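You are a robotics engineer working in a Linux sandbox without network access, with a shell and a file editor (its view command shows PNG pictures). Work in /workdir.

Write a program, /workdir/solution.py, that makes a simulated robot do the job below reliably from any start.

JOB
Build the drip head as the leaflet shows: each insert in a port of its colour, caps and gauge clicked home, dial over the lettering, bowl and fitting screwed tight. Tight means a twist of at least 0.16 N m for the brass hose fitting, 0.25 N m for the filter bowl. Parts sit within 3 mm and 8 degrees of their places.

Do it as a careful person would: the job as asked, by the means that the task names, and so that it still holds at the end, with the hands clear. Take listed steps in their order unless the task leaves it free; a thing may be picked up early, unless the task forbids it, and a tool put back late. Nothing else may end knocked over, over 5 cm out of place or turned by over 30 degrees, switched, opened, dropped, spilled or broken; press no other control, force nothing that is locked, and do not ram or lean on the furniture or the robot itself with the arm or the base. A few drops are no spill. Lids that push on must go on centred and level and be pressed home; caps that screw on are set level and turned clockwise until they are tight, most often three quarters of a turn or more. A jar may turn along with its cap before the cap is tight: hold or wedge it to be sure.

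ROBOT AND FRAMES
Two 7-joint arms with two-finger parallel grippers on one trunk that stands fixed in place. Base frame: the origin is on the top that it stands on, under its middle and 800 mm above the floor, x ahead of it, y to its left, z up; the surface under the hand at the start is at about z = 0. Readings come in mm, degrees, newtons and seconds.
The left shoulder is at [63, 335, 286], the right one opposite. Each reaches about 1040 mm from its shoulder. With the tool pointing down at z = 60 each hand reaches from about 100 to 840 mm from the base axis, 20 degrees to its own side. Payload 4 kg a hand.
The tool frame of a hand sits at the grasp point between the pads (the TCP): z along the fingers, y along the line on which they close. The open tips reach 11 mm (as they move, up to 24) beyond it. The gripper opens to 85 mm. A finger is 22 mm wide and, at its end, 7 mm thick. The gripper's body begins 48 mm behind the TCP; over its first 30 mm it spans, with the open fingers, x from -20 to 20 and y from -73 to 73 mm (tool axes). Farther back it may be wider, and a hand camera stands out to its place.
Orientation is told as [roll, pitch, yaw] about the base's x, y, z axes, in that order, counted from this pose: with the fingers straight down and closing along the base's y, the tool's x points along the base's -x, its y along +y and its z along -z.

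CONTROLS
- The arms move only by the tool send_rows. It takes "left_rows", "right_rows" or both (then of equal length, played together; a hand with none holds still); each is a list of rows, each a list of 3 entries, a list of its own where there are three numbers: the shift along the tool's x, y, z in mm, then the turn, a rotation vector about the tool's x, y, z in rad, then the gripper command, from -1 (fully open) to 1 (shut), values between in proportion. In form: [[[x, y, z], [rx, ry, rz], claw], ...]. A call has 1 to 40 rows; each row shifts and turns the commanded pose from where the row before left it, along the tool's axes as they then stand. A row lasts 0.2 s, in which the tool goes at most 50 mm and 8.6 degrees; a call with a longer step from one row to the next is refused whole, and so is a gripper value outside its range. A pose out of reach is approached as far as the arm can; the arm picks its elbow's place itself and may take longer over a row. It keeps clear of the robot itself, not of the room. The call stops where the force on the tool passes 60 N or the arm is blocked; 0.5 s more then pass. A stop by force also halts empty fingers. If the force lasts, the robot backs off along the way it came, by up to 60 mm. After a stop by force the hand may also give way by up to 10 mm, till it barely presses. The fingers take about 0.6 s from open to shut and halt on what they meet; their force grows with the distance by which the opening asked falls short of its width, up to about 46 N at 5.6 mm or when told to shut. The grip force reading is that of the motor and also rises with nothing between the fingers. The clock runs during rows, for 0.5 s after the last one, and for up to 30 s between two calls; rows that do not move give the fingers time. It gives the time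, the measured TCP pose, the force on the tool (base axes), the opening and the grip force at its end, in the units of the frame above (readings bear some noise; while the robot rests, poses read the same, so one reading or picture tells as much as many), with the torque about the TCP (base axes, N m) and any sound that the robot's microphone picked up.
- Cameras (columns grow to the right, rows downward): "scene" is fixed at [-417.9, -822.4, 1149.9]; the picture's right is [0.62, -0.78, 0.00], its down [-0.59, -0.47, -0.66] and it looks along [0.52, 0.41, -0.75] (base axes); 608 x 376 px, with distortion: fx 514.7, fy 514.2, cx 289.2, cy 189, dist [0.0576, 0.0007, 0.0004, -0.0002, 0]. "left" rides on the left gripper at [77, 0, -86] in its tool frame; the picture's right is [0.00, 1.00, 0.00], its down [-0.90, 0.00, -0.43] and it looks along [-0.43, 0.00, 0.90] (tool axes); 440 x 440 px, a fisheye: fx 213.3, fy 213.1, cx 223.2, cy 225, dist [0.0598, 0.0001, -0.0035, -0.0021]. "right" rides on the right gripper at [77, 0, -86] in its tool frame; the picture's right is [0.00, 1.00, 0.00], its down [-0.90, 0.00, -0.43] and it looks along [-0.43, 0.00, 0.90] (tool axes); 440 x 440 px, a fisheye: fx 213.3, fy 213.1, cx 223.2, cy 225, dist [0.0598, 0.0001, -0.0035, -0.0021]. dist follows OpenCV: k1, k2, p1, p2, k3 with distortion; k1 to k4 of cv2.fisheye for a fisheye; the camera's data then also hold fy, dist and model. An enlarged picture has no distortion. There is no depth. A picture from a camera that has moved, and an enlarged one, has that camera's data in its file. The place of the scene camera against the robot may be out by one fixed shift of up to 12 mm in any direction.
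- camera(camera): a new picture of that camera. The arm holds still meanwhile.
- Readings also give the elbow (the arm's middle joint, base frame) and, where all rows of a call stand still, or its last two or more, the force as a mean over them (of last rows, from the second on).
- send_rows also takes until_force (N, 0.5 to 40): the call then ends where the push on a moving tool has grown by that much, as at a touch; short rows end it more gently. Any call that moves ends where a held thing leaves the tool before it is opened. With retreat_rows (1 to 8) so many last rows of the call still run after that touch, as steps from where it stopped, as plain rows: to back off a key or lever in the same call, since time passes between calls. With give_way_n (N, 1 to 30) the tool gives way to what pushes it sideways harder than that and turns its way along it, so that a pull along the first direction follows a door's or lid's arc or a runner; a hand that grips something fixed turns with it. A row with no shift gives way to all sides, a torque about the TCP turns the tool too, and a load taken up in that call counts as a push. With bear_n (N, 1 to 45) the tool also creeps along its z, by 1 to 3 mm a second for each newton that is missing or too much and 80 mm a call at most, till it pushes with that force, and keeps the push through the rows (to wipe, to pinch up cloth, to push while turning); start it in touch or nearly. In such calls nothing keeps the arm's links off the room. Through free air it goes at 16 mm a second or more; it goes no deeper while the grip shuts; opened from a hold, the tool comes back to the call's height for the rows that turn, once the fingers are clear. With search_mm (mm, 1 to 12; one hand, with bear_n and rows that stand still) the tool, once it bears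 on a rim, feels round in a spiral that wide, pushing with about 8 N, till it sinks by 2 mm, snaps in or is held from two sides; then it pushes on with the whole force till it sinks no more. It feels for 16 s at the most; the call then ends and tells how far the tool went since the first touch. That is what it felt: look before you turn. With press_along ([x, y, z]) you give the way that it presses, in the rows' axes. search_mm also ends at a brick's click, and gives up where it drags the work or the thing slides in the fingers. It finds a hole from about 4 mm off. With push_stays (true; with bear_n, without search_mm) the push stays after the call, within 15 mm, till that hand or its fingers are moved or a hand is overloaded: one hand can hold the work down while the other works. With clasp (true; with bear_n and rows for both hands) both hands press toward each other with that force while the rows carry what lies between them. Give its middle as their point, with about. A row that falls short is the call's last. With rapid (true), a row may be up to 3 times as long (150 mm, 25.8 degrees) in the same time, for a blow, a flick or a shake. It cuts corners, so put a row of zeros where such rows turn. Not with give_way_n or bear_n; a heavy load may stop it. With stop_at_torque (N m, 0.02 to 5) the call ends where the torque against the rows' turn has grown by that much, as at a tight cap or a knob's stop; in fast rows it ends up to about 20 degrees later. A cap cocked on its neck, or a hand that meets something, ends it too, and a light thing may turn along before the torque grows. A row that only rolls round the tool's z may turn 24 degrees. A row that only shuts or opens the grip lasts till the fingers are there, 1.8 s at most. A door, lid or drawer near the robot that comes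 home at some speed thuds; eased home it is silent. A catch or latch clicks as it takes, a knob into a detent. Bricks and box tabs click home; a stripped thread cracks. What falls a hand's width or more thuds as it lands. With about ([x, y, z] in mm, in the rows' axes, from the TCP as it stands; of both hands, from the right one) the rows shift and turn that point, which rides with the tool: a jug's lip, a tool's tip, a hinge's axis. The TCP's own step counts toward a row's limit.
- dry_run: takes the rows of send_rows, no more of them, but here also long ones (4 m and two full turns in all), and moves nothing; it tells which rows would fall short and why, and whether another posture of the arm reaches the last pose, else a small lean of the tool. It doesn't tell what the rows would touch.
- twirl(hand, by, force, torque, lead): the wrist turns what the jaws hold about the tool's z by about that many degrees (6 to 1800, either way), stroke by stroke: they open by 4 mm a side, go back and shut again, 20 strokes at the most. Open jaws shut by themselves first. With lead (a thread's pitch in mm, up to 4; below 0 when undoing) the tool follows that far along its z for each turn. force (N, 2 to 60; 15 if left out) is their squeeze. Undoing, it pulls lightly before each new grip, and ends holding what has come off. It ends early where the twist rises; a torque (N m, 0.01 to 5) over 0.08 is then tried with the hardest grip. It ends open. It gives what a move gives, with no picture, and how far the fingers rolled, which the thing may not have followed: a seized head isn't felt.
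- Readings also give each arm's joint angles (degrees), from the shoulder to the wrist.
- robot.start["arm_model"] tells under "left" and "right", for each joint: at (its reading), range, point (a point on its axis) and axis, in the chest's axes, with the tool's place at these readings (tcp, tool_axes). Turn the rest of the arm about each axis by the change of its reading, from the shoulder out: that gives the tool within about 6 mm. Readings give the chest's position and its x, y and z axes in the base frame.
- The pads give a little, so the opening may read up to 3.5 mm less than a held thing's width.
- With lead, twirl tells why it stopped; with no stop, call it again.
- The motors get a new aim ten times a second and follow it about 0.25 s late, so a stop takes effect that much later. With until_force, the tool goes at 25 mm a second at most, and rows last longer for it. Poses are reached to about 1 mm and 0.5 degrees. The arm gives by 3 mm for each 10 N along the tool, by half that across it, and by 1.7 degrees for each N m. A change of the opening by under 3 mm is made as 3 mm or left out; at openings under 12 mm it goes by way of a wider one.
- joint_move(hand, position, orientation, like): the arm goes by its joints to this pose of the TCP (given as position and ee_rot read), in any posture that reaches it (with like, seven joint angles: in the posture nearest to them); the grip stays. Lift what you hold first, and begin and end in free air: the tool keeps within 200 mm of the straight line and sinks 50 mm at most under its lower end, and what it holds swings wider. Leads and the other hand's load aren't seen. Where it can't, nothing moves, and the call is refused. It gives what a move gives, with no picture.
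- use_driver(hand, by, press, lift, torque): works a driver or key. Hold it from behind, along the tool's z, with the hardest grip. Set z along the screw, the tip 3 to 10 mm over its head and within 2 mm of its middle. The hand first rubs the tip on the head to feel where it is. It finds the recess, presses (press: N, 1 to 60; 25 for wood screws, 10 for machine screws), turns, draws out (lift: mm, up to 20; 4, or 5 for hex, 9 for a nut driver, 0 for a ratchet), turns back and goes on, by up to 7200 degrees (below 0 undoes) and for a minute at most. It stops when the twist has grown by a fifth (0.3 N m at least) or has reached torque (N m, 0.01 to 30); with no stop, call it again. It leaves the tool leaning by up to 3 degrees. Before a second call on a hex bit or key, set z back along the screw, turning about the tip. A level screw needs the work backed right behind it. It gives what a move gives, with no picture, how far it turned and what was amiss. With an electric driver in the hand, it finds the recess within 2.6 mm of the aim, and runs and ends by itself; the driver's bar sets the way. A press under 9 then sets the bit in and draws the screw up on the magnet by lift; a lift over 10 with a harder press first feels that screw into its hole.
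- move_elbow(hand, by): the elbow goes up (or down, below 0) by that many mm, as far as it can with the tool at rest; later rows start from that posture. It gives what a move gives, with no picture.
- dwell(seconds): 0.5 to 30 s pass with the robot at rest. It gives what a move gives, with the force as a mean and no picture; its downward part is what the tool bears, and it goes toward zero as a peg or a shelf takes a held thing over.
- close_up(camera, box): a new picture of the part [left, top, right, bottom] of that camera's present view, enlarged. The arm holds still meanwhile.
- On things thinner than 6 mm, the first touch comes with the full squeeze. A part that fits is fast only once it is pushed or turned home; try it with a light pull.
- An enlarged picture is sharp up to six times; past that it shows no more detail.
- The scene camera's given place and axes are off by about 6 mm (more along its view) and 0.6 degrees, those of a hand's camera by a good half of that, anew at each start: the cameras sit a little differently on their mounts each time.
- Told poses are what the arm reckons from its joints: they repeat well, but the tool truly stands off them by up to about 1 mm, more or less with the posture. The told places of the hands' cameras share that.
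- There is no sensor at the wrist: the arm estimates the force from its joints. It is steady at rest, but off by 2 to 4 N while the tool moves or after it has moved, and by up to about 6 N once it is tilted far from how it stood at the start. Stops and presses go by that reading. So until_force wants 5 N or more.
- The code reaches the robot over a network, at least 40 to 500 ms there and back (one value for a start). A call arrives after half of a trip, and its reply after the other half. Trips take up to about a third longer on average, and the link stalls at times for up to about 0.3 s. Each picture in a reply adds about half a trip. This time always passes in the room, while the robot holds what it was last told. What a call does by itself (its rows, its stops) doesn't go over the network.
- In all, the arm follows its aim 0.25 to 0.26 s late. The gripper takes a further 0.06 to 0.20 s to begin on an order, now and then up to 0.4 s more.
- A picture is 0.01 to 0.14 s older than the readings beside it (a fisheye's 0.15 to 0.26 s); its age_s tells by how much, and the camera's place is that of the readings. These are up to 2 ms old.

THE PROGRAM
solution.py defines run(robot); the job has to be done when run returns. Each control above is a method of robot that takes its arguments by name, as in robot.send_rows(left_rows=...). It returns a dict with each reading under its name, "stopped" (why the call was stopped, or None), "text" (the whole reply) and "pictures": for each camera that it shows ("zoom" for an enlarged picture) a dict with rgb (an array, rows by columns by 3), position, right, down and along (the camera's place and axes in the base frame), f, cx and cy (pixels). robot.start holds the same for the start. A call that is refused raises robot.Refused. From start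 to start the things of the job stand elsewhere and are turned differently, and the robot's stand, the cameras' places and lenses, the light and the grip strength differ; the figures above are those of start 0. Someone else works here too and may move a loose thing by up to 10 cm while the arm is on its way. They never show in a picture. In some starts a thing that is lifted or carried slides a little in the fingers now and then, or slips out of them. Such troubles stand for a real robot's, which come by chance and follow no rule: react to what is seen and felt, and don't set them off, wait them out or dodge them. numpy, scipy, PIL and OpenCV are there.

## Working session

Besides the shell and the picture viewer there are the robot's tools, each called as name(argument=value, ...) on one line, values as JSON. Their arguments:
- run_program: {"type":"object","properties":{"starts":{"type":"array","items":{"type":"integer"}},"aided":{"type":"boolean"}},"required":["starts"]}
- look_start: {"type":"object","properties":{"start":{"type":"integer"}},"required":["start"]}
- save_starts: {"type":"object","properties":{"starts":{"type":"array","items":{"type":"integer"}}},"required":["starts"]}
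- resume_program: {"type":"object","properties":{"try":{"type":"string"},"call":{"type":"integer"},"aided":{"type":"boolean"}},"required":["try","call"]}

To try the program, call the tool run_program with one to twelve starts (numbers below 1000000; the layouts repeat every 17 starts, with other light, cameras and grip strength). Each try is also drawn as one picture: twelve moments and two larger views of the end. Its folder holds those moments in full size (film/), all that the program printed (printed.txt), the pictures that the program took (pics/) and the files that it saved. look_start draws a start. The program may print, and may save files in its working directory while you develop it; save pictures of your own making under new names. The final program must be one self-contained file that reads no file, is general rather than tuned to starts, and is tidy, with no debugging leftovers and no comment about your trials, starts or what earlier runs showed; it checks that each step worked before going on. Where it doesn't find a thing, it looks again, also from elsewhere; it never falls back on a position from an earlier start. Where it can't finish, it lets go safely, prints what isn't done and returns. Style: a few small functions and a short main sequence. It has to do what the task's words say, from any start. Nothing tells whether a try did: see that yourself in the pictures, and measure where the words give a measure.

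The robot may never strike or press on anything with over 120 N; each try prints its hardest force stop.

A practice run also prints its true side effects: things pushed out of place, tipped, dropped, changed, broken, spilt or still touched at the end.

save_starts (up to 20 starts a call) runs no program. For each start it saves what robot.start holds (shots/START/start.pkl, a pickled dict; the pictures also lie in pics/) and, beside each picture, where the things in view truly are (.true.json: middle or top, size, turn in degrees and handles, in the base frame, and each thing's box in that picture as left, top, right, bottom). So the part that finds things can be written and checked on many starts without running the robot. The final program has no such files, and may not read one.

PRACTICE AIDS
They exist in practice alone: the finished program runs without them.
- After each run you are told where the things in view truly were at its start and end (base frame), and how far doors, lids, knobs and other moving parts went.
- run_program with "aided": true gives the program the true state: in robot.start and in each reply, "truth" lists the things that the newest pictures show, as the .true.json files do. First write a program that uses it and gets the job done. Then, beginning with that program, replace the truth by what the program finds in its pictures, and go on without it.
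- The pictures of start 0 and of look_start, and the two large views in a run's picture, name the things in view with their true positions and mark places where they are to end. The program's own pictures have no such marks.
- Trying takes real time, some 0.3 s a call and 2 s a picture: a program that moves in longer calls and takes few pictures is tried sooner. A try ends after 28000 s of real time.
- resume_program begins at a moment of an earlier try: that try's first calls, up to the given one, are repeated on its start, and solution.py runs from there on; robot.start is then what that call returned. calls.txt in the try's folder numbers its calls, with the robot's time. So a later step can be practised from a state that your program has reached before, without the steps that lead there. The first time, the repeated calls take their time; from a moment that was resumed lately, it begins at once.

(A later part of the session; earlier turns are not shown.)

```bash
cd /workdir && cat src/70_work.py src/80_main.py; cat mk.sh build.sh exp/dbg.py rp.py t32.py
```

```text
# ---------------------------------------------------------------- moving parts

# The heights of a part's foot: clear of its seat, where it is let go, at rest, and home.
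DEPTHS = {SEAL: (88.5, 88.5, 63, 49), STRAINER: (63.5, 55, 49, 49), FITTING: (77, 55, 55, 49),
          SCREEN: (84.4, 67.6, 67.6, 67.6), BOWL: (117.6, 60.2, 60.2, 54.5), CAP: (77, 50, 50, 49),
          GAUGE: (65.4, 50, 50, 48.3), **dict.fromkeys(INSERTS.values(), (63.2, 55, 49, 49))}
# Where a part is offered to its seat: along the line of sight, which is least sure, and across it.
FEELS = [(0, 0), (-1.7, 0), (1.7, 0), (0, 0), (-3.4, 0), (3.4, 0), (0, -1.5), (0, 1.5),
         (-5.1, 0), (5.1, 0), (-1.7, -1.5), (1.7, 1.5), (-1.7, 1.5), (1.7, -1.5)]


class Seat(Part):
    """A part in its place on the manifold, in the manifold's frame."""

    def __init__(self, kind, place):
        self.place, self.examined, self.turned = place, False, 0
        self.clear, self.release, self.rest, self.home = DEPTHS[kind]
        super().__init__(kind, self.at(self.rest))

    def at(self, height):
        return pose(self.place + height * Z)


def inspect(bench, hand, part, views):
    """Corrects a part's pose by a close look; tells whether the hand is still well over it."""
    kind, hover, screens = part.kind, hand.aim, nearby(bench.screens(part), part.centre, 200)
    views.append(hand.look(part.corners(22)))
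    seen = fit_loose(kind, part.pose, views, screens, 8, 0.08)
    if len(views) == 1 and (seen.score < 0.5 or angle(views[0].eye - part.centre, Z) > 48):
        views[:0] = bench.surround(part.centre, [(yaw, 170, 55, 55) for yaw in (90, -90)], hand)
        seen = fit_loose(kind, part.pose, views, screens, 16, 0)
    stayed = hand.aim is hover
    if seen.score < 0.4 or stayed and likeness(kind, seen.pose, views[-1:], screens) < 0.3:
        hand.failures.append(hover @ pose(HOVER * Z))
        raise Trouble(f"the {kind.name} is not where it was seen")
    error = norm(seen.corners(0) - part.corners(0), axis=1).max()
    part.pose, part.score = seen.pose, seen.score
    return stayed and error < 3 + len(views)


def reach_for(bench, part, moves):
    """Brings an open hand over a part, for the best of the moves that an arm can make."""
    tried = []
    for move in moves:
        hand, tool = move.hand, part.pose @ move.hold.tool
        alike = (h is hand and np.allclose(T[:3, :3], tool[:3, :3], atol=0.2) for h, T in tried)
        if len(tried) < 12 and not any(alike):
            tried.append((hand, tool))
            hand.asked = move.hold.width + 2 * move.hold.room
            if bench.travel(hand, tool @ pose(-HOVER * Z), [tool, raised(tool, 60)]):
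                return move
    raise Trouble(f"neither hand gets at the {part.kind.name}")


def approach(bench, part, seat):
    """Chooses a move, and chooses again as long as a close look finds the part elsewhere."""
    views = []
    for _ in range(4):
        move = reach_for(bench, part, plan(bench, part, seat))
        if inspect(bench, move.hand, part, views):
            return move
    raise Trouble(f"the {part.kind.name} does not keep its place")


def take(move, part):
    """Grips a part and lifts it. The hold counts as a failure till the move is carried out."""
    hand, hold = move.hand, move.hold
    tool = part.pose @ hold.tool
    hand.failures.append(tool)
    hand.settle(tool @ pose(-45 * Z))
    hand.feel(45 * tool[:3, 2])
    miss = (inv(tool) @ hand.pose)[:3, 3]
    if abs(miss[2]) > 4.5 or abs(hand.grip(hold.width - 6) - hold.width) > 4:
        let_go(move)
        raise Trouble(f"the fingers did not close on the {part.kind.name}")
    move.source, move.grasp = hand.aim, inv(hold.tool @ pose(miss * (1, 0, 1)))
    hand.load = Part(part.kind, move.grasp).corners(0)
    hand.move(raised(hand.aim, 20), raised(hand.aim, 50), step=15)


def let_go(move):
    hand = move.hand
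    hand.load = np.zeros((0, 3))
    hand.grip(move.hold.width + 2 * move.hold.room)
    hand.move(hand.aim @ pose(-20 * Z), hand.aim @ pose(-HOVER * Z), step=15)


def bring(bench, move, part, height):
    """Carries the held part to a place over the best goal that the arm can reach."""
    for goal in move.goals[:20]:
        tool = goal @ move.hold.tool
        if bench.travel(move.hand, raised(tool, height), [tool, tool @ pose(-HOVER * Z)], part):
            return goal
    raise Trouble(f"the {move.hand.side} arm cannot bring the {part.kind.name} where it has to go")


def check_grasp(move, part, also=np.zeros((0, 3))):
    """Looks at the held part, which may have slid, and at some points near it."""
    hand = move.hand
    held = Part(part.kind, hand.pose @ move.grasp)
    view = hand.look(np.vstack([held.corners(12), also]))
    if abs(hand.read("opening") - move.hold.width) > 4:
        raise Trouble(f"the {part.kind.name} is no longer held as it was")
    if part.kind is not SEAL:
        seen = fit_held(part.kind, held.pose, view, [])
        if seen.score > 0.3:
            move.grasp = inv(hand.pose) @ seen.pose
        elif seen.score < 0.15 and move.purpose == "seat":
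            raise Trouble(f"the {part.kind.name} has turned in the hand")
    return view


def put_down(bench, move, part):
    """Sets the held part down on the bench."""
    hand = move.hand
    goal = bring(bench, move, part, 30)
    check_grasp(move, part)
    hand.settle(raised(goal @ inv(move.grasp), 8))
    hand.feel(-16 * Z, 6)
    part.pose = pose((hand.pose @ move.grasp - goal)[:3, 3] * FLAT) @ goal
    part.stops.append(part.centre)
    let_go(move)


def insert(bench, move, part, seat):
    """Lowers the held part into its seat and lets go; where it meets the rim, it feels round."""
    hand, clear = move.hand, seat.clear - seat.release
    goal = inv(bench.manifold) @ bring(bench, move, part, clear + 14)
    for along, across in FEELS:
        view = check_grasp(move, part, carry(bench.manifold, seat.place + rectangle(28, 28, [55])))
        held = Part(part.kind, hand.pose @ move.grasp)
        if not bench.refit([view], seat.place, held.solids) and not seat.examined:
            raise Trouble(f"the {part.kind.name}'s seat is not where it was")
        target = bench.manifold @ goal
        sight = unit((target[:3, 3] - view.eye) * FLAT)
        tool = pose(along * sight + across * np.cross(Z, sight)) @ target @ inv(move.grasp)
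        hand.settle(raised(tool, clear + 4 * (clear > 0)))
        if part.kind is SEAL:
            return let_go(move)
        hand.feel(-(clear + 9) * Z, 6)
        if hand.pose[2, 3] - tool[2, 3] < 4:
            return let_go(move)
        hand.move(raised(tool, clear + 14), step=10)
    raise Trouble(f"the {part.kind.name} does not go into its seat")


def is_seated(bench, seat, views):
    """Whether the views show a part in the seat. The seal may lie askew; its pose is noted."""
    screens = nearby(bench.screens(seat), carry(bench.manifold, [seat.place + 90 * Z]), 100)
    if seat.kind is SEAL:
        seen = fit_leaning(Part(SEAL, bench.manifold @ seat.at(54)), views, screens)
        seat.pose = inv(bench.manifold) @ seen.pose
        return seen.score > 0.4 and norm((seat.centre - seat.place) * FLAT) < 12
    return any(likeness(seat.kind, bench.manifold @ seat.at(height), views, screens) > 0.35
               for height in np.arange(seat.rest, seat.home - 1, -2.8))


def advance(bench, seat):
    """Brings a part to its seat, or to a place on the bench if it has to be turned or freed."""
    part = bench.part = bench.choose(seat.kind)
    move = bench.move = approach(bench, part, seat)
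    take(move, part)
    if move.purpose == "seat":
        insert(bench, move, part, seat)
        part.pose = bench.manifold @ seat.pose
        if not is_seated(bench, seat, [move.hand.look(part.corners(25))]):
            raise Trouble(f"the {seat.kind.name} is not to be seen in its seat")
        bench.loose.remove(part)
        bench.fitted.append(seat)
    else:
        put_down(bench, move, part)
    move.hand.failures.pop()
    bench.part = bench.move = None


def put_back(bench):
    """Sets down a part that is still held, where it was taken from if the arm gets there."""
    move, part = bench.move, bench.part
    if move and len(move.hand.load):
        hand = move.hand
        if hand.grip(hand.asked) > hand.asked + 2.5:
            hand.send([raised(hand.aim, 25)], step=10)
            bench.travel(hand, raised(move.source, 30), but=part)
            hand.feel(-hand.pose[2, 3] * Z)
        part.pose = hand.pose @ move.grasp
        let_go(move)


def recover(bench, seat):
    """After trouble: frees the hands, and looks at the seat and for the part in question."""
    put_back(bench)
    lift_off(bench.hands[1])
    if seat in bench.fitted:
        bench.fitted.remove(seat)
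    views = bench.examine(seat.place)
    seat.examined, part, bench.part, bench.move = True, bench.part, None, None
    if is_seated(bench, seat, views) and (seat.rest > seat.home or is_felt(bench, seat)):
        bench.fitted.append(seat)
    if part in bench.loose:
        bench.loose.remove(part)
        bench.doubted.append(part)
        if bench.missing(part.kind):
            bench.search(part.centre)


# ---------------------------------------------------------------- making parts fast

def stand_over(bench, hands, seat, tools, opening, avoid=(), extras=0):
    """Brings a hand over the easiest of some tool poses, which are told in the manifold's frame."""
    poses, options = bench.manifold @ np.array(tools), []
    risks = risk(raised(poses, 8), opening, 2, bench.obstacles(seat) + [*avoid], bench.floors)
    for hand in hands:
        off = (hand.aim - poses)[:, :3]
        way = 2 * (norm(off[..., 3], axis=1) > 200) + norm(off[..., :3], axis=(1, 2)) / 5
        costs = risks.clip(0, 20) + extras + effort(hand, poses) + hand.wariness(poses) + way
        options += [(cost, hand, tool) for cost, tool in zip(costs, tools) if cost < np.inf]
    for _, hand, tool in sorted(options, key=lambda option: option[0])[:30]:
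        hand.asked, place, T = opening, tool[:3, 3] * FLAT, bench.manifold @ tool
        if bench.travel(hand, raised(T, 45), [raised(T, -3)]):
            view = hand.look(carry(bench.manifold, place + rectangle(45, 45, (DECK, tool[2, 3]))))
            if not bench.refit([view], place) and not seat.examined:
                raise Trouble(f"the {seat.kind.name}'s seat is not where it was")
            return hand, bench.manifold @ tool
    raise Trouble(f"no hand gets to the {seat.kind.name}")


def tips_over(bench, seat, height, opening, leans=(0, -8, 8), yaws=HEADINGS):
    """Brings a hand over a seat; gives it and the pose in which its tips are at that height."""
    tools = [tool_pose(seat.place + height * Z, yaw) @ turn(Y, lean)
             @ pose((-11 * np.sign(lean), 0, -tip_reach(opening)))
             for yaw in yaws for lean in leans]
    extras = np.tile(np.abs(leans), len(yaws)) / 3
    return stand_over(bench, bench.hands, seat, tools, opening, extras=extras)


def bear_down(hand, tool, start, limit, spread=0):
    """Presses down from `start` over a pose till it is there, it clicks, or the force is too high.

    The hand gives way to forces from the side, and where it meets resistance the fingers part by up
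    to `spread`. It lifts off again and tells how far short its tips stayed.
    """
    hand.settle(raised(tool, start))
    unloaded, opening = hand.read("force"), hand.asked
    for _ in range(20):
        force = hand.read("force") - unloaded
        short = (hand.pose - tool)[2, 3] + tip_reach(opening) - tip_reach(hand.asked)
        if hand.clicked or force[2] > limit or short < 0.7:
            break
        hand.asked = min(hand.asked + 3.5 * (force[2] > 7), opening + spread)
        step = min(short + 0.5, 5 if force[2] < limit - 8 else 3)
        hand.send([pose(0.1 * force * FLAT - step * Z) @ hand.aim], touching=True)
    hand.move(raised(tool, start), raised(tool, 30), step=10)
    hand.asked = opening
    return short


def is_felt(bench, seat):
    """Whether the finger tips meet the top of a part that drops into its seat."""
    hand, tool = tips_over(bench, seat, seat.home + seat.kind.height - 6, 2 * seat.kind.radius - 8)
    return abs(bear_down(hand, tool, 12, 8) - 6) < 3


def press(bench, seat, shoulder, opening):
    """Presses a part till it clicks, on its face that lies at the height `shoulder`."""
    hand, tool = tips_over(bench, seat, seat.home + shoulder - 6, opening)
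    bear_down(hand, tool, 13, 49)
    if not any(each.clicked for each in bench.hands):
        hand.failures.append(tool)
        raise Trouble(f"the {seat.kind.name} has not clicked home")


def level_seal(bench, seat):
    """Presses the high side of a seal that lies askew down and outward."""
    high = unit(-seat.pose[:3, 2] * FLAT)
    rim = carry(seat.pose, circle(SEAL.radius, SEAL.height, 3)[0]) - seat.place
    opening = min(2 * (rim @ high).max() - 8, 45)
    yaws = compass(high) + np.array([80, 90, 100, -80, -90, -100])
    hand, tool = tips_over(bench, seat, seat.centre[2] + 3, opening, [0], yaws)
    bear_down(hand, tool, 16, 28, 45 - opening)


def sink_seal(bench, seat):
    """Walks the seal down its boss in short strokes, crosswise in turn, so that it stays level."""
    hand, tool = tips_over(bench, seat, seat.home + SEAL.height, 45, [0])
    crosswise = [T for T in pivoted(tool, tool, Z, (90, -90)) if hand.reaches([raised(T, 30), T])]
    for depth in np.arange(seat.pose[2, 3] - seat.home - 4, -6, -4):
        for T in (tool, *crosswise[:1]):
            hand.move(raised(T, 30))
            bear_down(hand, raised(T, depth), 12, 26)


def press_seal(bench, seat):
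    """Presses the seal till it is seen to lie flat round the foot of its boss."""
    for _ in range(8):
        bench.fitted.remove(seat)
        if not is_seated(bench, seat, bench.examine(seat.place)):
            raise Trouble("the seal has left its boss")
        bench.fitted.append(seat)
        tilt = angle(seat.pose[:3, 2], Z)
        if tilt < 4 and seat.pose[2, 3] < seat.home + 1.5:
            return
        (level_seal if tilt > 7 else sink_seal)(bench, seat)
    raise Trouble("the seal does not go home")


def press_gauge(bench, seat):
    """Presses the gauge home, provided that its dial faces the lettering."""
    views = bench.examine(seat.place)
    seen = fit_resting(GAUGE, bench.manifold @ seat.pose, views, bench.screens(seat), 2)
    if angle(seen.pose[:3, 0], bench.manifold[:3, 0]) > 4:
        bench.fitted.remove(seat)
        bench.loose.append(seen)
    else:
        press(bench, seat, GAUGE.height, 0)


def hold_down(bench, hand, seat):
    """Has a hand bear on the manifold between its farthest ports, leaning away from the seat."""
    spot = PORTS[[0, 1, 3, 4]].mean(0) + (DECK + 3) * Z
    tools = [tool_pose(spot, yaw, (x, y, 0)) @ pose(-tip_reach(0) * Z)
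             for yaw in HEADINGS for x in (15, 25) for y in (-10, 0, 10, 20)]
    swept = placed(bench.manifold, [rod(seat.place + 150 * Z, seat.place + 500 * Z, 130)])
< truncated lines 325-363 >
...ies again."""
    seat, troubled = Seat(kind, place), False
    for hand in bench.hands:
        hand.clicked = False
    for _ in range(14):
        try:
            if troubled:
                recover(bench, seat)
            troubled = False
            if seat not in bench.fitted:
                advance(bench, seat)
            if fasten and seat in bench.fitted:
                fasten(bench, seat, **how)
            if seat in bench.fitted:
                seat.pose = seat.at(seat.home)
                return
        except (Trouble, bench.hands[0].robot.Refused) as trouble:
            print(f"Trying again: {trouble}.")
            troubled = True
    raise Trouble(f"the {kind.name} could not be fitted, nor what comes after it")


def assemble(bench):
    bench.find_manifold()
    bench.find_sprayer()
    bench.calibrate()
    colours = port_colours(bench.manifold, bench.survey())
    fit(bench, SEAL, BOSS, press_seal)
    fit(bench, STRAINER, INLET)
    fit(bench, FITTING, INLET, screw, depth=14, torque=0.26)
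    fit(bench, SCREEN, BOSS)
    fit(bench, BOWL, BOSS, screw, depth=40, torque=0.38)
    for port, colour in zip(PORTS, colours):
        fit(bench, INSERTS[colour], port)
    for port in PORTS:
        fit(bench, CAP, port, press, shoulder=33, opening=13)
    fit(bench, GAUGE, SOCKET, press_gauge)


def withdraw(bench):
    put_back(bench)
    lift_off(bench.hands[1])
    for hand in bench.hands:
        bench.park(hand)


def run(robot):
    bench = Bench(robot)
    for stage in (assemble, withdraw):
        try:
            stage(bench)
        except (Trouble, robot.Refused) as trouble:
            print(f"Not done: {trouble}.")
#!/bin/bash
# usage: mk.sh [state.pkl|-] [steps]   (development build with tracing)
cd /workdir; R=None; [ -n "$1" ] && [ "$1" != - ] && R="'/workdir/$1'"
echo "RESUME=$R; ONLY=[$2]; DROP=${DROP:-0}; SEED=${SEED:-0}" > /tmp/cfg.py; ./build.sh /tmp/cfg.py exp/dbg.py
#!/bin/bash
# usage: build.sh main.py  (concatenates the numbered sources and the given main)
cd /workdir; cat src/[1-8]*.py "$@" > solution.py; python3 -m py_compile solution.py


# ---- development tracing
import pickle, time, sys
np.set_printoptions(suppress=True, precision=1, linewidth=200)
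NAMES={'red flow insert':'red insert','green flow insert':'green insert','blue flow insert':'blue insert','inlet strainer':'strainer','orange seal':'seal','filter screen':'screen','barbed cap':'cap','brass hose fitting':'fitting','filter bowl':'bowl','pressure gauge':'gauge'}
KINDS = [SEAL, STRAINER, SCREEN, FITTING, BOWL, *INSERTS.values(), CAP, GAUGE]
G=dict(n=0,calls=0,pics=0,t0=time.time(),truth=[],clock=0,views=[])
def log(*a):
    with open('log.txt','a') as f: _print(f"[{G['calls']} {G['clock']:.0f}s {time.time()-G['t0']:.0f}r]",*a,file=f)
import builtins
_print=builtins.print
def print(*a): log('>>>',*a); _print(*a)
class Pk(pickle.Pickler):
    def persistent_id(s,o): return ('k',o.name) if isinstance(o,Kind) else ('r',0) if isinstance(o,Spy) else ('c',o.__name__) if isinstance(o,type) and o.__name__ in ('Bench','Hand','Part','Seat') else None
class Un(pickle.Unpickler):
    def persistent_load(s,p): return [k for k in KINDS if k.name==p[1]][0] if p[0]=='k' else G['robot'] if p[0]=='r' else globals()[p[1]]
def save(b): Pk(open(f"state{G.get('step',0):02d}.pkl",'wb')).dump((G['calls'],G.get('step',0),G['colours'],b.__dict__))
def terr(kind,T):
    c=carry(T,[kind.height/2*Z])[0]
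    L=[(np.linalg.norm(c-t['centre']),t) for t in G['truth'] if NAMES.get(t['name'])==kind.name]
    if not L: return ''
    d,t=min(L,key=lambda x:x[0]); return f"err {c-t['centre']} tilt {t.get('tilt')}"
def shot(tag,view,items,scr=[]):
    im=np.round(view.tone**2-4)[:,:,::-1].astype(np.uint8).copy()
    for shape,T,col in items:
        for u in view.pixels(view.trace(shape,T,2.0,scr)[0]): cv2.circle(im,(int(round(u[0])),int(round(u[1]))),0,col,-1)
    G['n']+=1; cv2.putText(im,f"{G['n']} {tag}",(3,14),0,0.5,(0,255,255),1); cv2.imwrite(f"d{G['n']:03d}.jpg",im,[1,92]); return f"#{G['n']}"
def tl(T): return f"t{angle(T[:3,2],-Z):.0f}{'u' if T[2,0]>0.05 else 'd' if T[2,0]<-0.05 else ''}y{tilt_and_yaw(T)[1]:.0f}"
def wrap(owner,name):
    def deco(f):
        orig=getattr(owner,name) if owner else globals()[name]
        g=lambda *a,**k: f(orig,*a,**k)
        setattr(owner,name,g) if owner else globals().__setitem__(name,g)
    return deco
class Spy:
    def __init__(s,r): s.r=r; s.start=r.start; s.Refused=r.Refused; G['truth']=r.start.get('truth',[])
    def __getattr__(s,n):
        def f(**k):
            r=getattr(s.r,n)(**k); G['calls']+=1
            G['truth']=r.get('truth') or G['truth']; G['clock']=r.get('clock',G['clock'])
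            if n=='joint_move': log('    unwind',k['hand'],r['stopped'])
            if n=='twirl' or 'bear_n' in k: log('   ',n,r['stopped'],{a:b for a,b in r.items() if not a.startswith(('left','right','chest','clock','text','pictures','truth','stopped'))},[r[x] for x in r if x.endswith('_position') and (k.get('hand','?') in x or x[:-9]+'_rows' in k)],r['right_force'])
            elif r.get('heard') or r.get('stopped') and 'changed by' not in r['stopped']: log('    !',r.get('heard'),r.get('stopped'))
            if n=='send_rows' and 'short' in r['text']: log('    short:',r['text'][:200].replace('\n',' '))
            if n=='dry_run' and 'fall short' in r['text']: G['dry']=G.get('dry',0)+1; G['why']=r['text']
            return r
        return f
@wrap(Hand,'outlet')
def _(o,h,T,s):
    r=o(h,T,s)
    if not np.allclose(r,T) and G.get('out')!=T.tobytes(): G['out']=T.tobytes(); log('    outlet',T[:3,3],(r-T)[:2,3])
    return r
@wrap(Hand,'look')
def _(o,h,p):
    G['view']=o(h,p); return G['view']
@wrap(None,'find_sprayer')
def _(o,views,place):
    r=o(views,place); F=r and r[3][0]
    log('sprayer',len(views),r and (F[:3,3]-place,rotvec(F)[2]),*[shot('sprayer',v,[(Shape(*[turned([(26,0),(26,105)],frame=pose((0,y,0))) for y in (-17,17)],turned([(8,44),(8,58)],frame=pose(212*Z)@turn(X,90))),F@pose(-95*Z),(0,0,255))] if r else []) for v in views[:2]]); return r
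@wrap(Bench,'detect')
def _(o,b,views,*a):
    old=list(b.loose); o(b,views,*a)
    for p in b.loose:
        if p not in old: log('  found',p.kind.name,p.centre,'|' if p.stands else '_',f'{p.score:.2f}',terr(p.kind,p.pose))
    if len(views)<=4:
        for v in views: shot('search',v,[(p.kind.shape,p.pose,(0,0,255)) for p in b.loose])
@wrap(None,'reach_for')
def _(o,b,part,moves):
    G['dry']=0
    try: m=o(b,part,moves)
    except Trouble: log('  noway',len(moves),G['dry'],G.get('why','')[:300]); raise
    log(f"{part.kind.name} {part.centre} {m.purpose} {m.hand.side} cost {m.cost:.1f} (#{moves.index(m)}, dry {G['dry']}) {tl(part.pose@m.hold.tool)} > {tl(m.goals[0]@m.hold.tool)} w{m.hold.width} r{m.hold.room}"); return m
@wrap(None,'fit_loose')
def _(o,*a):
    G['seen']=o(*a); return G['seen']
@wrap(None,'inspect')
def _(o,b,h,part,views):
    old=part.corners(0); e='?'; n=len(views)
    try: e=o(b,h,part,views); return e
    finally: log(f"  inspect {e} n{len(views)} {G['seen'].score:.2f} moved {np.linalg.norm(G['seen'].corners(0)-old,axis=1).max():.1f}",terr(part.kind,G['seen'].pose),*[shot('inspect',v,[(part.kind.shape,G['seen'].pose,(0,0,255))]) for v in (views[n:] or views)[::2]])
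@wrap(None,'fit_held')
def _(o,kind,T,view,scr):
    p=o(kind,T,view,scr); h=view.hand.pose; c=[kind.middle*Z]
    log(f"  held {p.score:.2f} slid {(carry(p.pose,c)-carry(T,c))[0]@h[:3,:3]} rot {rotvec(p.pose@np.linalg.inv(T))@h[:3,:3]} op {view.hand.read('opening')}",terr(kind,p.pose),shot('held',view,[(kind.shape,p.pose,(0,0,255))])); return p
@wrap(Bench,'refit')
def _(o,b,views,place,*a,**k):
    old=b.manifold; sc=[]; om=match
    globals()['match']=lambda *a:(sc.append(om(*a)),G.__setitem__('sh',a))[0] or sc[-1]
    try: r=o(b,views,place,*a,**k)
    finally: globals()['match']=om
    log(f"  refit {r} {np.round(np.array(sc)*100)} by {(carry(b.manifold,[place])-carry(old,[place]))[0][:2]} at {carry(b.manifold,[place])[0][:2]} yaw {rotvec(b.manifold)[2]:.2f}",views and shot('refit',views[-1],[(G['sh'][0],b.manifold,(0,255,255))],G['sh'][3])); return r
@wrap(Hand,'feel')
def _(o,h,shift,*a):
    p=h.pose[:3,3]; r=o(h,shift,*a); log(f"  feel {r} went {(h.pose[:3,3]-p)@unit(shift):.1f}/{np.linalg.norm(shift):.0f} side {h.pose[:3,3]-p-unit(shift)*((h.pose[:3,3]-p)@unit(shift))} F {h.read('force')}"); return r
@wrap(None,'is_seated')
def _(o,b,seat,views):
    sc=[]; ol=likeness
    globals()['likeness']=lambda *a:(sc.append(ol(*a)),sc[-1])[1]
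    r=o(b,seat,views); globals()['likeness']=ol
    T=b.manifold@seat.pose; log('  seated',r,len(views),np.round(np.array(sc)*100),f'z{seat.pose[2,3]:.1f} a{angle(seat.pose[:3,2],Z):.0f}' if seat.kind is SEAL else '',terr(seat.kind,T),shot('seated',views[0],[(seat.kind.shape,T,(0,0,255))])); return r
@wrap(None,'bear_down')
def _(o,*a):
    tr=[]; os=Hand.send
    def send(h,*a,**k):
        r=os(h,*a,**k)
        if k.get('touching'): tr.append(f"{h.pose[2,3]-tip_reach(h.asked):.1f}:{h.read('force')[2]:.0f}"); G['F']=h.read('force'); G['tl']=h.side+tl(h.pose)
        return r
    Hand.send=send
    try: return o(*a)
    finally: Hand.send=os; b,seat=G['seat']; log('  press',G.get('tl'),' '.join(tr),G.get('F'),terr(seat.kind,b.manifold@pose(seat.place+seat.home*Z)))
@wrap(None,'screw')
def _(o,b,seat,**a):
    r=o(b,seat,**a); log('  screw',r,terr(seat.kind,b.manifold@pose(seat.place+seat.home*Z))); return r
@wrap(None,'stand_over')
def _(o,b,hands,seat,*a,**k):
    G['dry']=0; G['seat']=b,seat; h,T=o(b,hands,seat,*a,**k); log('  over',seat.kind.name,h.side,tl(T),'dry',G['dry']); return h,T
@wrap(None,'port_colours')
def _(o,*a):
    if not RESUME: G['colours']=o(*a); log(G['colours'])
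    return G['colours']
@wrap(None,'fit')
def _(o,b,kind,place,*a,**k):
    if G.get('step',0)==0 and not RESUME: save(b); log('SAVED 0')
    G['step']=G.get('step',0)+1
    if G['step'] in ONLY or not ONLY and G['step']>G.get('skip',0):
        o(b,kind,place,*a,**k); save(b); log('DONE',G['step'],kind.name)
@wrap(None,'run')
def _(o,robot):
    G['robot']=Spy(robot)
    if RESUME:
        G['calls'],G['skip'],G['colours'],d=Un(open(RESUME,'rb')).load(); d.setdefault('sprayer',[]); [h.__dict__.setdefault('camera',h.__dict__.get('eye')) for h in d['hands']]; survey=Bench.survey; [p.__dict__.setdefault('stops',[]) for p in d['loose']]
        Bench.__init__=lambda b,r: b.__dict__.update(d)
        Bench.find_manifold=Bench.find_sprayer=Bench.calibrate=Bench.lay_out=lambda *a: None
        Bench.survey=lambda b: survey(b) if G.get('step') else None
    try: o(G['robot'])
    finally: log('end')
DROP=globals().get('DROP',0)
if DROP:
    @wrap(Hand,'move')
    def _(o,h,*path,step=40.0):
        rng=G.setdefault('rng',np.random.default_rng(int(abs(h.robot.start['right_position'][1])*10+abs(h.robot.start['left_position'][0])*10)+SEED))
        if len(h.load) and not G.get('back') and len(path)>1 and rng.random()<DROP*(0.3 if len(path)==2 else 0.7):
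            rows=h.rows(path,step)[:38]; rows=rows[:rng.integers(1,len(rows)+1)]; c=rows[0][2]
            rows[-1][2]=max(c-0.4,-1); h.robot.send_rows(**{h.side+'_rows':rows+[[[0,0,0],[0,0,0],max(c-0.4,-1)]]})
            h.note(h.robot.send_rows(**{h.side+'_rows':[[[0,0,0],[0,0,0],c]]})); h.aim=h.pose
            log('  DROP at',h.pose[:3,3]); raise Trouble('test drop')
        return o(h,*path,step=step)
    @wrap(None,'put_back')
    def _(o,b):
        G['back']=True
        try: return o(b)
        finally: G['back']=False
    @wrap(None,'fit')
    def _(o,b,*a,**k):
        try: o(b,*a,**k)
        except Trouble as t: print('FAILED',t); put_back(b); lift_off(b.hands[1]); b.part=b.move=None
@wrap(Bench,'search')
def _(o,b,place):
    o(b,place); ms=[k for k in KINDS if b.missing(k)]
    for k in ms:
        log('  STILL MISSING',k.name,'near',place,[(t['centre'],t.get('tilt')) for t in G['truth'] if NAMES.get(t['name'])==k.name and not any(np.linalg.norm(carry(T,[k.height/2*Z])[0]-t['centre'])<15 for T in [p.pose for p in b.loose if p.kind is k]+[b.manifold@p.pose for p in b.fitted if p.kind is k])])
        if G.get('colours'): Pk(open(f"miss{G['calls']:04d}.pkl",'wb')).dump((G['calls'],G.get('step',0),G['colours'],b.__dict__))
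@wrap(Hand,'look')
def _(o,h,p):
    r=o(h,p); open('sides.txt','a').write(f"{G['calls']} {h.side} {h.read('opening')}\n"); return r
from zv import *
from zs import zl
np.set_printoptions(suppress=True,precision=1,linewidth=200)
SY=[145,245,-55,145,145,45,-55,345,45,345,-55,295,45,145,195,45,-55]
class R: pass
def bench_of(s):
    r=R(); r.start=pickle.load(open(f'shots/{s}/start.pkl','rb')); return Bench(r)
def pic(run,k):
    f=zl(run)[0][k][:-4]; p=json.load(open(f+'.json')); p['rgb']=cv2.imread(f+'.png')[:,:,::-1].copy(); return p
def vw(run,k,h,opening=85):
    p=pic(run,k); h.pose=camera_pose(p)@inv(h.camera); h.reply=dict(h.reply); h.reply[h.side+'_opening']=opening; return View(p,h)
def early(run,verbose=True):
    s=int(run.split('start')[1]); b=bench_of(s); L,Rr=b.hands; true=np.array([298.5,SY[s%17]-304.5,0])
    vs=[vw(run,k,Rr) for k in range(6)]; M=find_manifold(vs); b.lay_out(M)
    out=[f'{s} first {(M[:3,3]-true)[:2]} {rotvec(M)[2]:.1f}']
    fits=[]
    for h,ks in ((Rr,range(10,16)),(L,range(16,22))):
        T=fit_mount(h,[vw(run,k,h) for k in ks],M); fits.append(T)
        out.append(f'{h.side} {(T[:3,3]-true)[:2]} {rotvec(T)[2]:.2f} mount {h.mount[:3,3]} {rotvec(h.mount).round(2)}')
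    if verbose: print(' | '.join(out),flush=True)
    b.lay_out(fits[0]); return b
def survey(run,b):
    ys=b.origin[1,3]+np.arange(-450,451,100); n=(ys<=0).sum()*2
    return [vw(run,22+k,b.hands[k<n]) for k in range(20)]
if __name__=='__main__':
    for s in sys.argv[1:]: early(f'042_start{s}')
from t31 import *
import json
def truth(s):
    T={}
    for f in glob.glob(f'shots/{s}/pics/*.true.json'):
        j=json.load(open(f)); j=j if isinstance(j,list) else j.get('things',j)
        for t in j:
            if 'centre' in t: T[tuple(t['centre'])]=t['name']
    return T
NAMES={'red flow insert':'red insert','green flow insert':'green insert','blue flow insert':'blue insert','inlet strainer':'strainer','orange seal':'seal','filter screen':'screen','barbed cap':'cap','brass hose fitting':'fitting','filter bowl':'bowl','pressure gauge':'gauge'}
def audit(s):
    run=f'042_start{s}'; b=early(run,False); vs=survey(run,b); b.detect(vs,b.origin[:3,3],560,0.25); T=truth(s); out=[]
    for p in b.loose:
        c=carry(p.pose,[p.kind.height/2*Z])[0]; d=min([norm(c-t) for t,n in T.items() if NAMES.get(n)==p.kind.name],default=-1)
        if d>4 or d<0 or p.kind is STRAINER or p.score<0.5: out.append(f"{p.kind.name}{'|' if p.stands else '_'}{c.round().astype(int)} {p.score:.2f} d{d:.0f}")
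    print(s,len(b.loose),'; '.join(out),flush=True); return b,vs
if __name__=='__main__':
    for s in sys.argv[1:]: audit(int(s))
```

```bash
cd /workdir && sed -n 315,360p src/70_work.py; sed -n 1,12p src/80_main.py; cat zs.py t31.py; cat runs/042_start33/printed.txt; ls runs/042_start33 | head -30
```

```text
    else:
        press(bench, seat, GAUGE.height, 0)


def hold_down(bench, hand, seat):
    """Has a hand bear on the manifold between its farthest ports, leaning away from the seat."""
    spot = PORTS[[0, 1, 3, 4]].mean(0) + (DECK + 3) * Z
    tools = [tool_pose(spot, yaw, (x, y, 0)) @ pose(-tip_reach(0) * Z)
             for yaw in HEADINGS for x in (15, 25) for y in (-10, 0, 10, 20)]
    swept = placed(bench.manifold, [rod(seat.place + 150 * Z, seat.place + 500 * Z, 130)])
    hand, tool = stand_over(bench, [hand], seat, tools, 0, swept)
    hand.settle(raised(tool, 8))
    hand.bearing = True
    if not hand.feel(-20 * Z):
        raise Trouble("the manifold is not to be felt")
    hand.send([hand.aim] * 6, bear_n=20, push_stays=True, press_along=(-hand.aim[2, :3]).tolist())


def lift_off(hand):
    if hand.bearing:
        hand.bearing = False
        hand.send([raised(hand.aim, 25), raised(hand.aim, 70)], step=10)


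def screw(bench, seat, depth, torque):
    """Turns a part clockwise till it is tight, while the other hand holds the manifold down."""
    hand, helper = bench.hands
    hold_down(bench, helper, seat)
    opening = 2 * seat.kind.radius + 12
    place = seat.place + (seat.rest + depth + tip_reach(opening)) * Z
    _, tool = stand_over(bench, [hand], seat, [tool_pose(place, yaw) for yaw in HEADINGS], opening)
    hand.settle(raised(tool, 30))
    hand.feel(-30 * Z)
    for _ in range(4):
        reply = hand.note(hand.robot.twirl(hand=hand.side, by=720, force=30, torque=torque, lead=3))
        hand.aim, tight = hand.pose, "rose to the torque" in reply["text"]
        seat.turned += reply["fingers rolled"]
        if tight:
            break
    hand.move(raised(hand.aim, 20), raised(hand.aim, 70), step=15)
    lift_off(helper)
    if not tight or seat.turned < 540:
        raise Trouble(f"the {seat.kind.name} has not run down its thread and become tight")


# ---------------------------------------------------------------- the job

def fit(bench, kind, place, fasten=None, **how):
    """Fits one part and makes it fast; after trouble it takes stock and tries again."""
    seat, troubled = Seat(kind, place), False
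    for hand in bench.hands:
        hand.clicked = False
    for _ in range(14):
        try:
            if troubled:
import sys,glob,json,cv2,numpy as np
from montage import montage
def zl(run):
    fs=sorted(glob.glob(f'runs/{run}/pics/*_zoom.png'),key=lambda f:int(f.split('/')[-1][:-9]))
    cs=[l.split() for l in open(f'runs/{run}/calls.txt') if 'close_up' in l]
    return fs,cs
if __name__=='__main__':
    run=sys.argv[1]; fs,cs=zl(run)
    if len(sys.argv)>2 and sys.argv[2]=='l':
        for k in range(int(sys.argv[3]),min(int(sys.argv[4]),len(fs))):
            j=json.load(open(fs[k][:-4]+'.json')); print(k,cs[k][0],cs[k][1],np.round(j['position']).astype(int),round(j['f']),end=' | ' if k%3!=2 else '\n')
    else:
        ks=[k for a in sys.argv[3:] for k in (range(*map(int,a.split(':'))) if ':' in a else [int(a)])]; ims=[]
        for k in ks:
            im=cv2.imread(fs[k]); cv2.putText(im,f'{k} c{cs[k][0]}',(3,24),0,0.9,(0,0,255),2); ims.append(im)
        sc=float(sys.argv[2]); montage(ims,'v/a.png',int(1400/440/sc),sc)
from t30 import *
def seats(*ks):
    out=[]
    for k,p in ks: s=Seat(k,p); s.pose=s.at(s.home); out.append(s)
    return out
def check(run,b,h,ks,seat,op=85):
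    vs=[vw(run,k,h,op) for k in ks]; old=b.manifold; sc=[]; om=G['match']
    G['match']=lambda *a:(sc.append(om(*a)),sc[-1])[1]; r=b.refit(vs,seat.place); G['match']=om
    scr=nearby(b.screens(seat),carry(b.manifold,[seat.place+90*Z]),100)
    print(run,ks,r,np.round(np.array(sc)*100),(carry(b.manifold,[seat.place])-carry(old,[seat.place]))[0],'like',[[round(100*likeness(seat.kind,b.manifold@seat.at(z),[v],scr)) for v in vs] for z in np.arange(seat.rest,seat.home-1,-2.8)],'tint',[round(float(v.tint(carry(b.manifold@seat.pose,seat.kind.marks),seat.kind.colour).mean()),2) for v in vs])
    return [outl(v,[(seat.kind.shape,b.manifold@seat.pose,(0,0,255)),(MANIFOLD,b.manifold,(255,255,0))]) for v in vs]
if __name__=='__main__':
    run='042_start37'; b=early(run); b.fitted=seats((SEAL,BOSS),(STRAINER,INLET)); seat=Seat(FITTING,INLET)
    b.fitted.append(seat); ims=check(run,b,b.hands[0],[79],seat,45); b.fitted.pop()
    for h in b.hands: im=check(run,b,h,[80,81,82,83],seat)
    grid(ims+im)
Trying again: the right arm was stopped: stopped in row 6 (right hand): the held thing left the tool; the commanded pose is now the measured one.
Trying again: the right arm was stopped: stopped in row 6 (right hand): the held thing left the tool; the commanded pose is now the measured one.
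Trying again: the right arm was stopped: stopped in row 3 (right hand): the arm was blocked (forearm on something outside); the commanded pose is now the measured one.
Trying again: the cap is not where it was seen.
Trying again: the cap is not where it was seen.
Trying again: neither hand gets at the cap.
Trying again: the cap is not where it was seen.
Trying again: the cap is not where it was seen.
Trying again: neither hand gets at the cap.
Trying again: the cap is not where it was seen.
Trying again: the cap is not where it was seen.
Trying again: the cap is not where it was seen.
Trying again: neither hand gets at the cap.
Trying again: the cap is not where it was seen.
Trying again: the cap is not where it was seen.
Trying again: the cap is not where it was seen.
Trying again: the cap is not where it was seen.
Not done: the cap could not be fitted, nor what comes after it.
calls.txt
film
film.png
pics
printed.txt
solution.py
```

```bash
cd /workdir && sed -i 's/b.hands\[k<n\]/b.hands[int(k<n)]/' rp.py && cat zv.py t30.py && (timeout 560 python3 t32.py 31 32 33 34 35 > /tmp/a1.txt 2>&1 & timeout 560 python3 t32.py 36 37 38 43 46 > /tmp/a2.txt 2>&1; wait; cat /tmp/a1.txt /tmp/a2.txt)
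```

```text
from t8 import *
import json
def zview(run,call,b,side=None,opening=85):
    f=sorted(glob.glob(f'runs/{run}/pics/*_zoom.png'),key=lambda f:int(f.split('/')[-1][:-9]))[zooms(run,0,9999).index(call)][:-4]; pic=json.load(open(f+'.json')); pic['rgb']=cv2.imread(f+'.png')[:,:,::-1].copy()
    vs=[]
    for h in b.hands:
        if side in (None,h.side):
            h.pose=camera_pose(pic)@np.linalg.inv(h.camera); h.reply=dict(h.reply); h.reply[h.side+'_opening']=opening
            vs.append(View(pic,h))
    return max(vs,key=lambda v:match(MANIFOLD,b.manifold,v))
def zooms(run,a,z): return [int(l.split()[0]) for l in open(f'runs/{run}/calls.txt') if 'close_up' in l and a<int(l.split()[0])<=z]
def sview(run,call,b):
    side,op=[l.split()[1:] for l in open(f'runs/{run}/sides.txt') if int(l.split()[0])==call][0]
    return zview(run,call,b,side,float(op))
def wire(view,solids,col=(0,0,255),im=None):
    im=np.round(view.tone**2-4)[:,:,::-1].astype(np.uint8).copy() if im is None else im
    for F,h in solids:
        if len(h)==3:
            c=lattice(*[(-a,a) for a in h]); L=[(c[i],c[j]) for i in range(8) for j in range(i) if (c[i]!=c[j]).sum()==1]
        else:
            r=circle(h[0],0,h[0]/3)[0]; L=[(r[i]+s*h[1]*Z,r[i-1]+s*h[1]*Z) for i in range(len(r)) for s in (-1,1)]
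        for a,c in L:
            P=carry(F,[a,c])
            if (view.rays(P-view.camera[:3,3])[:,2]>20).all():
                u=view.pixels(P).round().astype(int); cv2.line(im,tuple(map(int,u[0])),tuple(map(int,u[1])),col,1)
    return im
def grid(ims,n=3):
    ims=ims+[0*ims[0]]*(-len(ims)%n); cv2.imwrite('v/a.png',np.vstack([np.hstack(ims[i:i+n]) for i in range(0,len(ims),n)]))
from rp import *
import t8
G=t8.g
def outl(v,items,im=None):
    im=np.round(v.tone**2-4)[:,:,::-1].astype(np.uint8).copy() if im is None else im
    for shape,T,col in items:
        for u in v.pixels(v.trace(shape,T,1.5,[])[0]): cv2.circle(im,(int(round(u[0])),int(round(u[1]))),0,col,-1)
    return im
if __name__=='__main__':
  ims=[]
  for s,side in [a.split(':') for a in sys.argv[1:]]:
    run=f'042_start{s}'; b=bench_of(int(s)); h=b.hands[side=='r']; true=np.array([298.5,SY[int(s)%17]-304.5,0])
    M=find_manifold([vw(run,k,b.hands[1]) for k in range(6)])
    vs=[vw(run,k,h) for k in (range(10,16) if side=='r' else range(16,22))]
    om=G['match']; rec=[]
    G['match']=lambda sh,T,v,*a:(rec.append((om(sh,T,v,*a),T,v,outl(v,[(sh,T,(0,0,255))]))),rec[-1][0])[1]
    fit_mount(h,vs,M); G['match']=om
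    for i in range(3):
        print(s,side,' | '.join(f"{sc:.2f} {(carry(T,[carry(inv(M),[v.target(58)])[0]])[0]-carry(pose(true),[carry(inv(M),[v.target(58)])[0]])[0]).round().astype(int)} {rotvec(T)[2]:.1f}" for sc,T,v,_ in rec[6*i:6*i+6]))
    ims+=[cv2.resize(r[3],None,fx=1,fy=1) for r in rec[:6]]
  grid(ims[:6])
31 18 bowl_[275 277  27] 0.69 d-1; gauge|[363 117  48] 0.70 d-1; strainer|[297 139  27] 0.86 d1
32 18 bowl_[227  18  40] 0.77 d-1; gauge_[210 -50  23] 0.66 d-1; strainer|[293 141  14] 0.64 d2
33 18 bowl|[372 -50  52] 0.85 d-1; fitting_[ 78 -13  17] 0.48 d2; gauge_[ 139 -138   10] 0.67 d-1; strainer|[249  28  14] 0.54 d3
34 18 bowl|[374 151  52] 0.86 d-1; gauge|[364  68  48] 0.71 d-1; strainer|[244  94  27] 0.76 d1
35 18 bowl|[373 249  52] 0.85 d-1; gauge_[311 349  10] 0.72 d-1; strainer|[194 197  27] 0.62 d1
36 18 bowl_[156 -98  32] 0.80 d-1; gauge_[ 227 -150   23] 0.62 d-1; strainer|[257  44  14] 0.53 d1
37 18 bowl|[372 149  52] 0.84 d-1; gauge_[197  42  23] 0.65 d-1; strainer_[65  3  8] 0.48 d64
38 18 bowl|[373 150  51] 0.86 d-1; gauge_[285 207  10] 0.56 d-1; strainer_[66  2  8] 0.43 d74
43 18 bowl_[286 422  34] 0.74 d-1; gauge_[220 277  23] 0.66 d-1; strainer|[239 382  27] 0.72 d1
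46 18 bowl_[290 148  27] 0.81 d-1; gauge_[308 -45  23] 0.67 d-1; cap_[50  3 10] 0.48 d380; strainer|[ 211 -162   27] 0.80 d1
```

View /workdir/runs/042_start33/film.png

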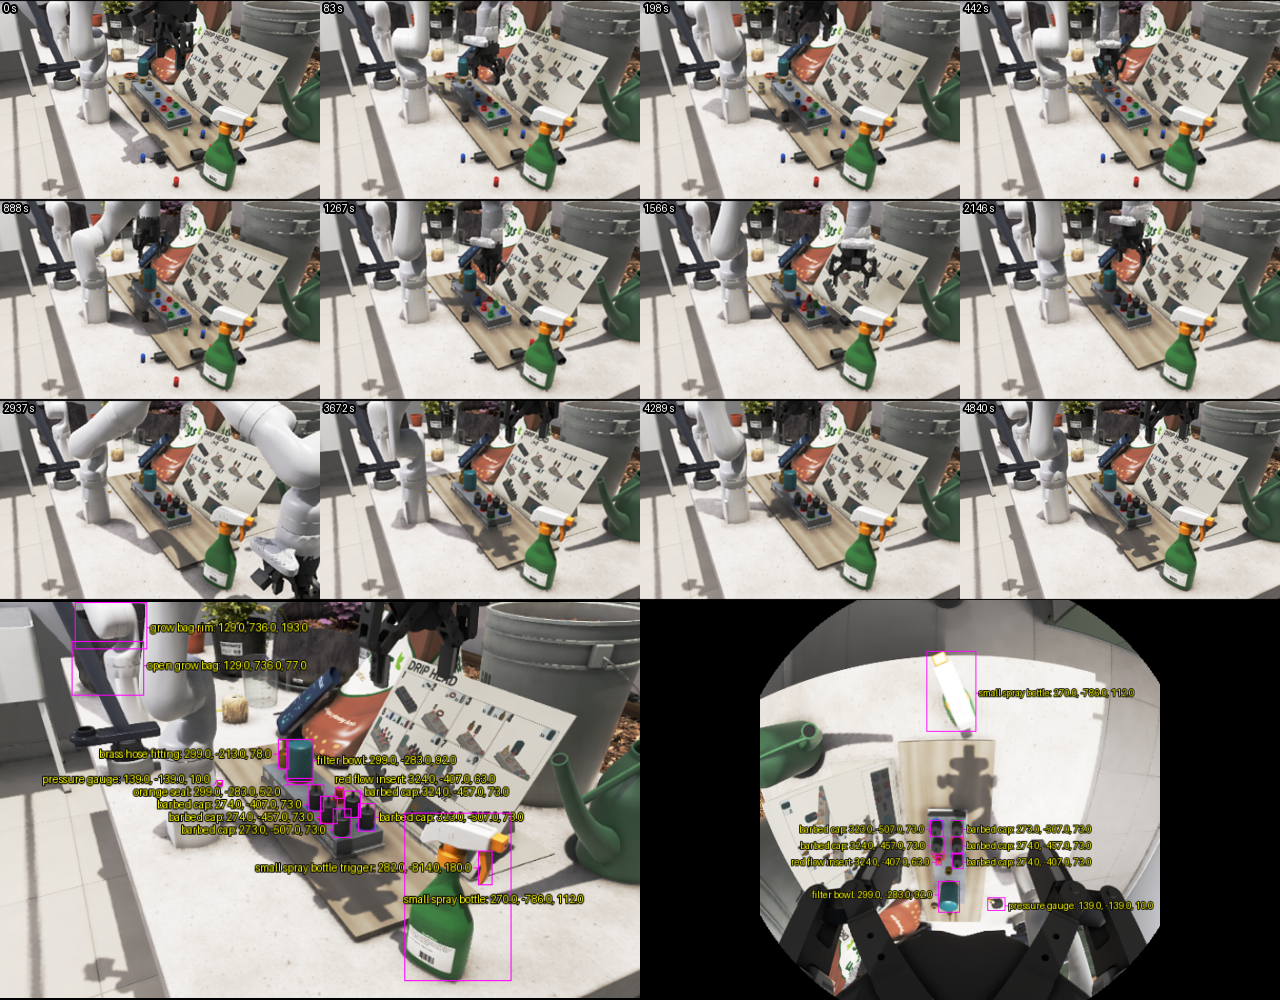

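```bash
cd /workdir && grep -n -i -E "left the tool|blocked|stopp" runs/042_start33/calls.txt | cut -c1-220 | head -20; sed -n 1,3p runs/042_start33/calls.txt | cut -c1-300; ls runs/042_start33/film; ls runs/042_start33/pics | wc -l
```

```text
1 1.3 s send_rows
2 2.4 s send_rows
3 2.7 s dry_run
00_0s.png
01_83s.png
02_198s.png
03_442s.png
04_888s.png
05_1267s.png
06_1566s.png
07_2146s.png
08_2937s.png
09_3672s.png
10_4289s.png
11_4840s.png
1606
```

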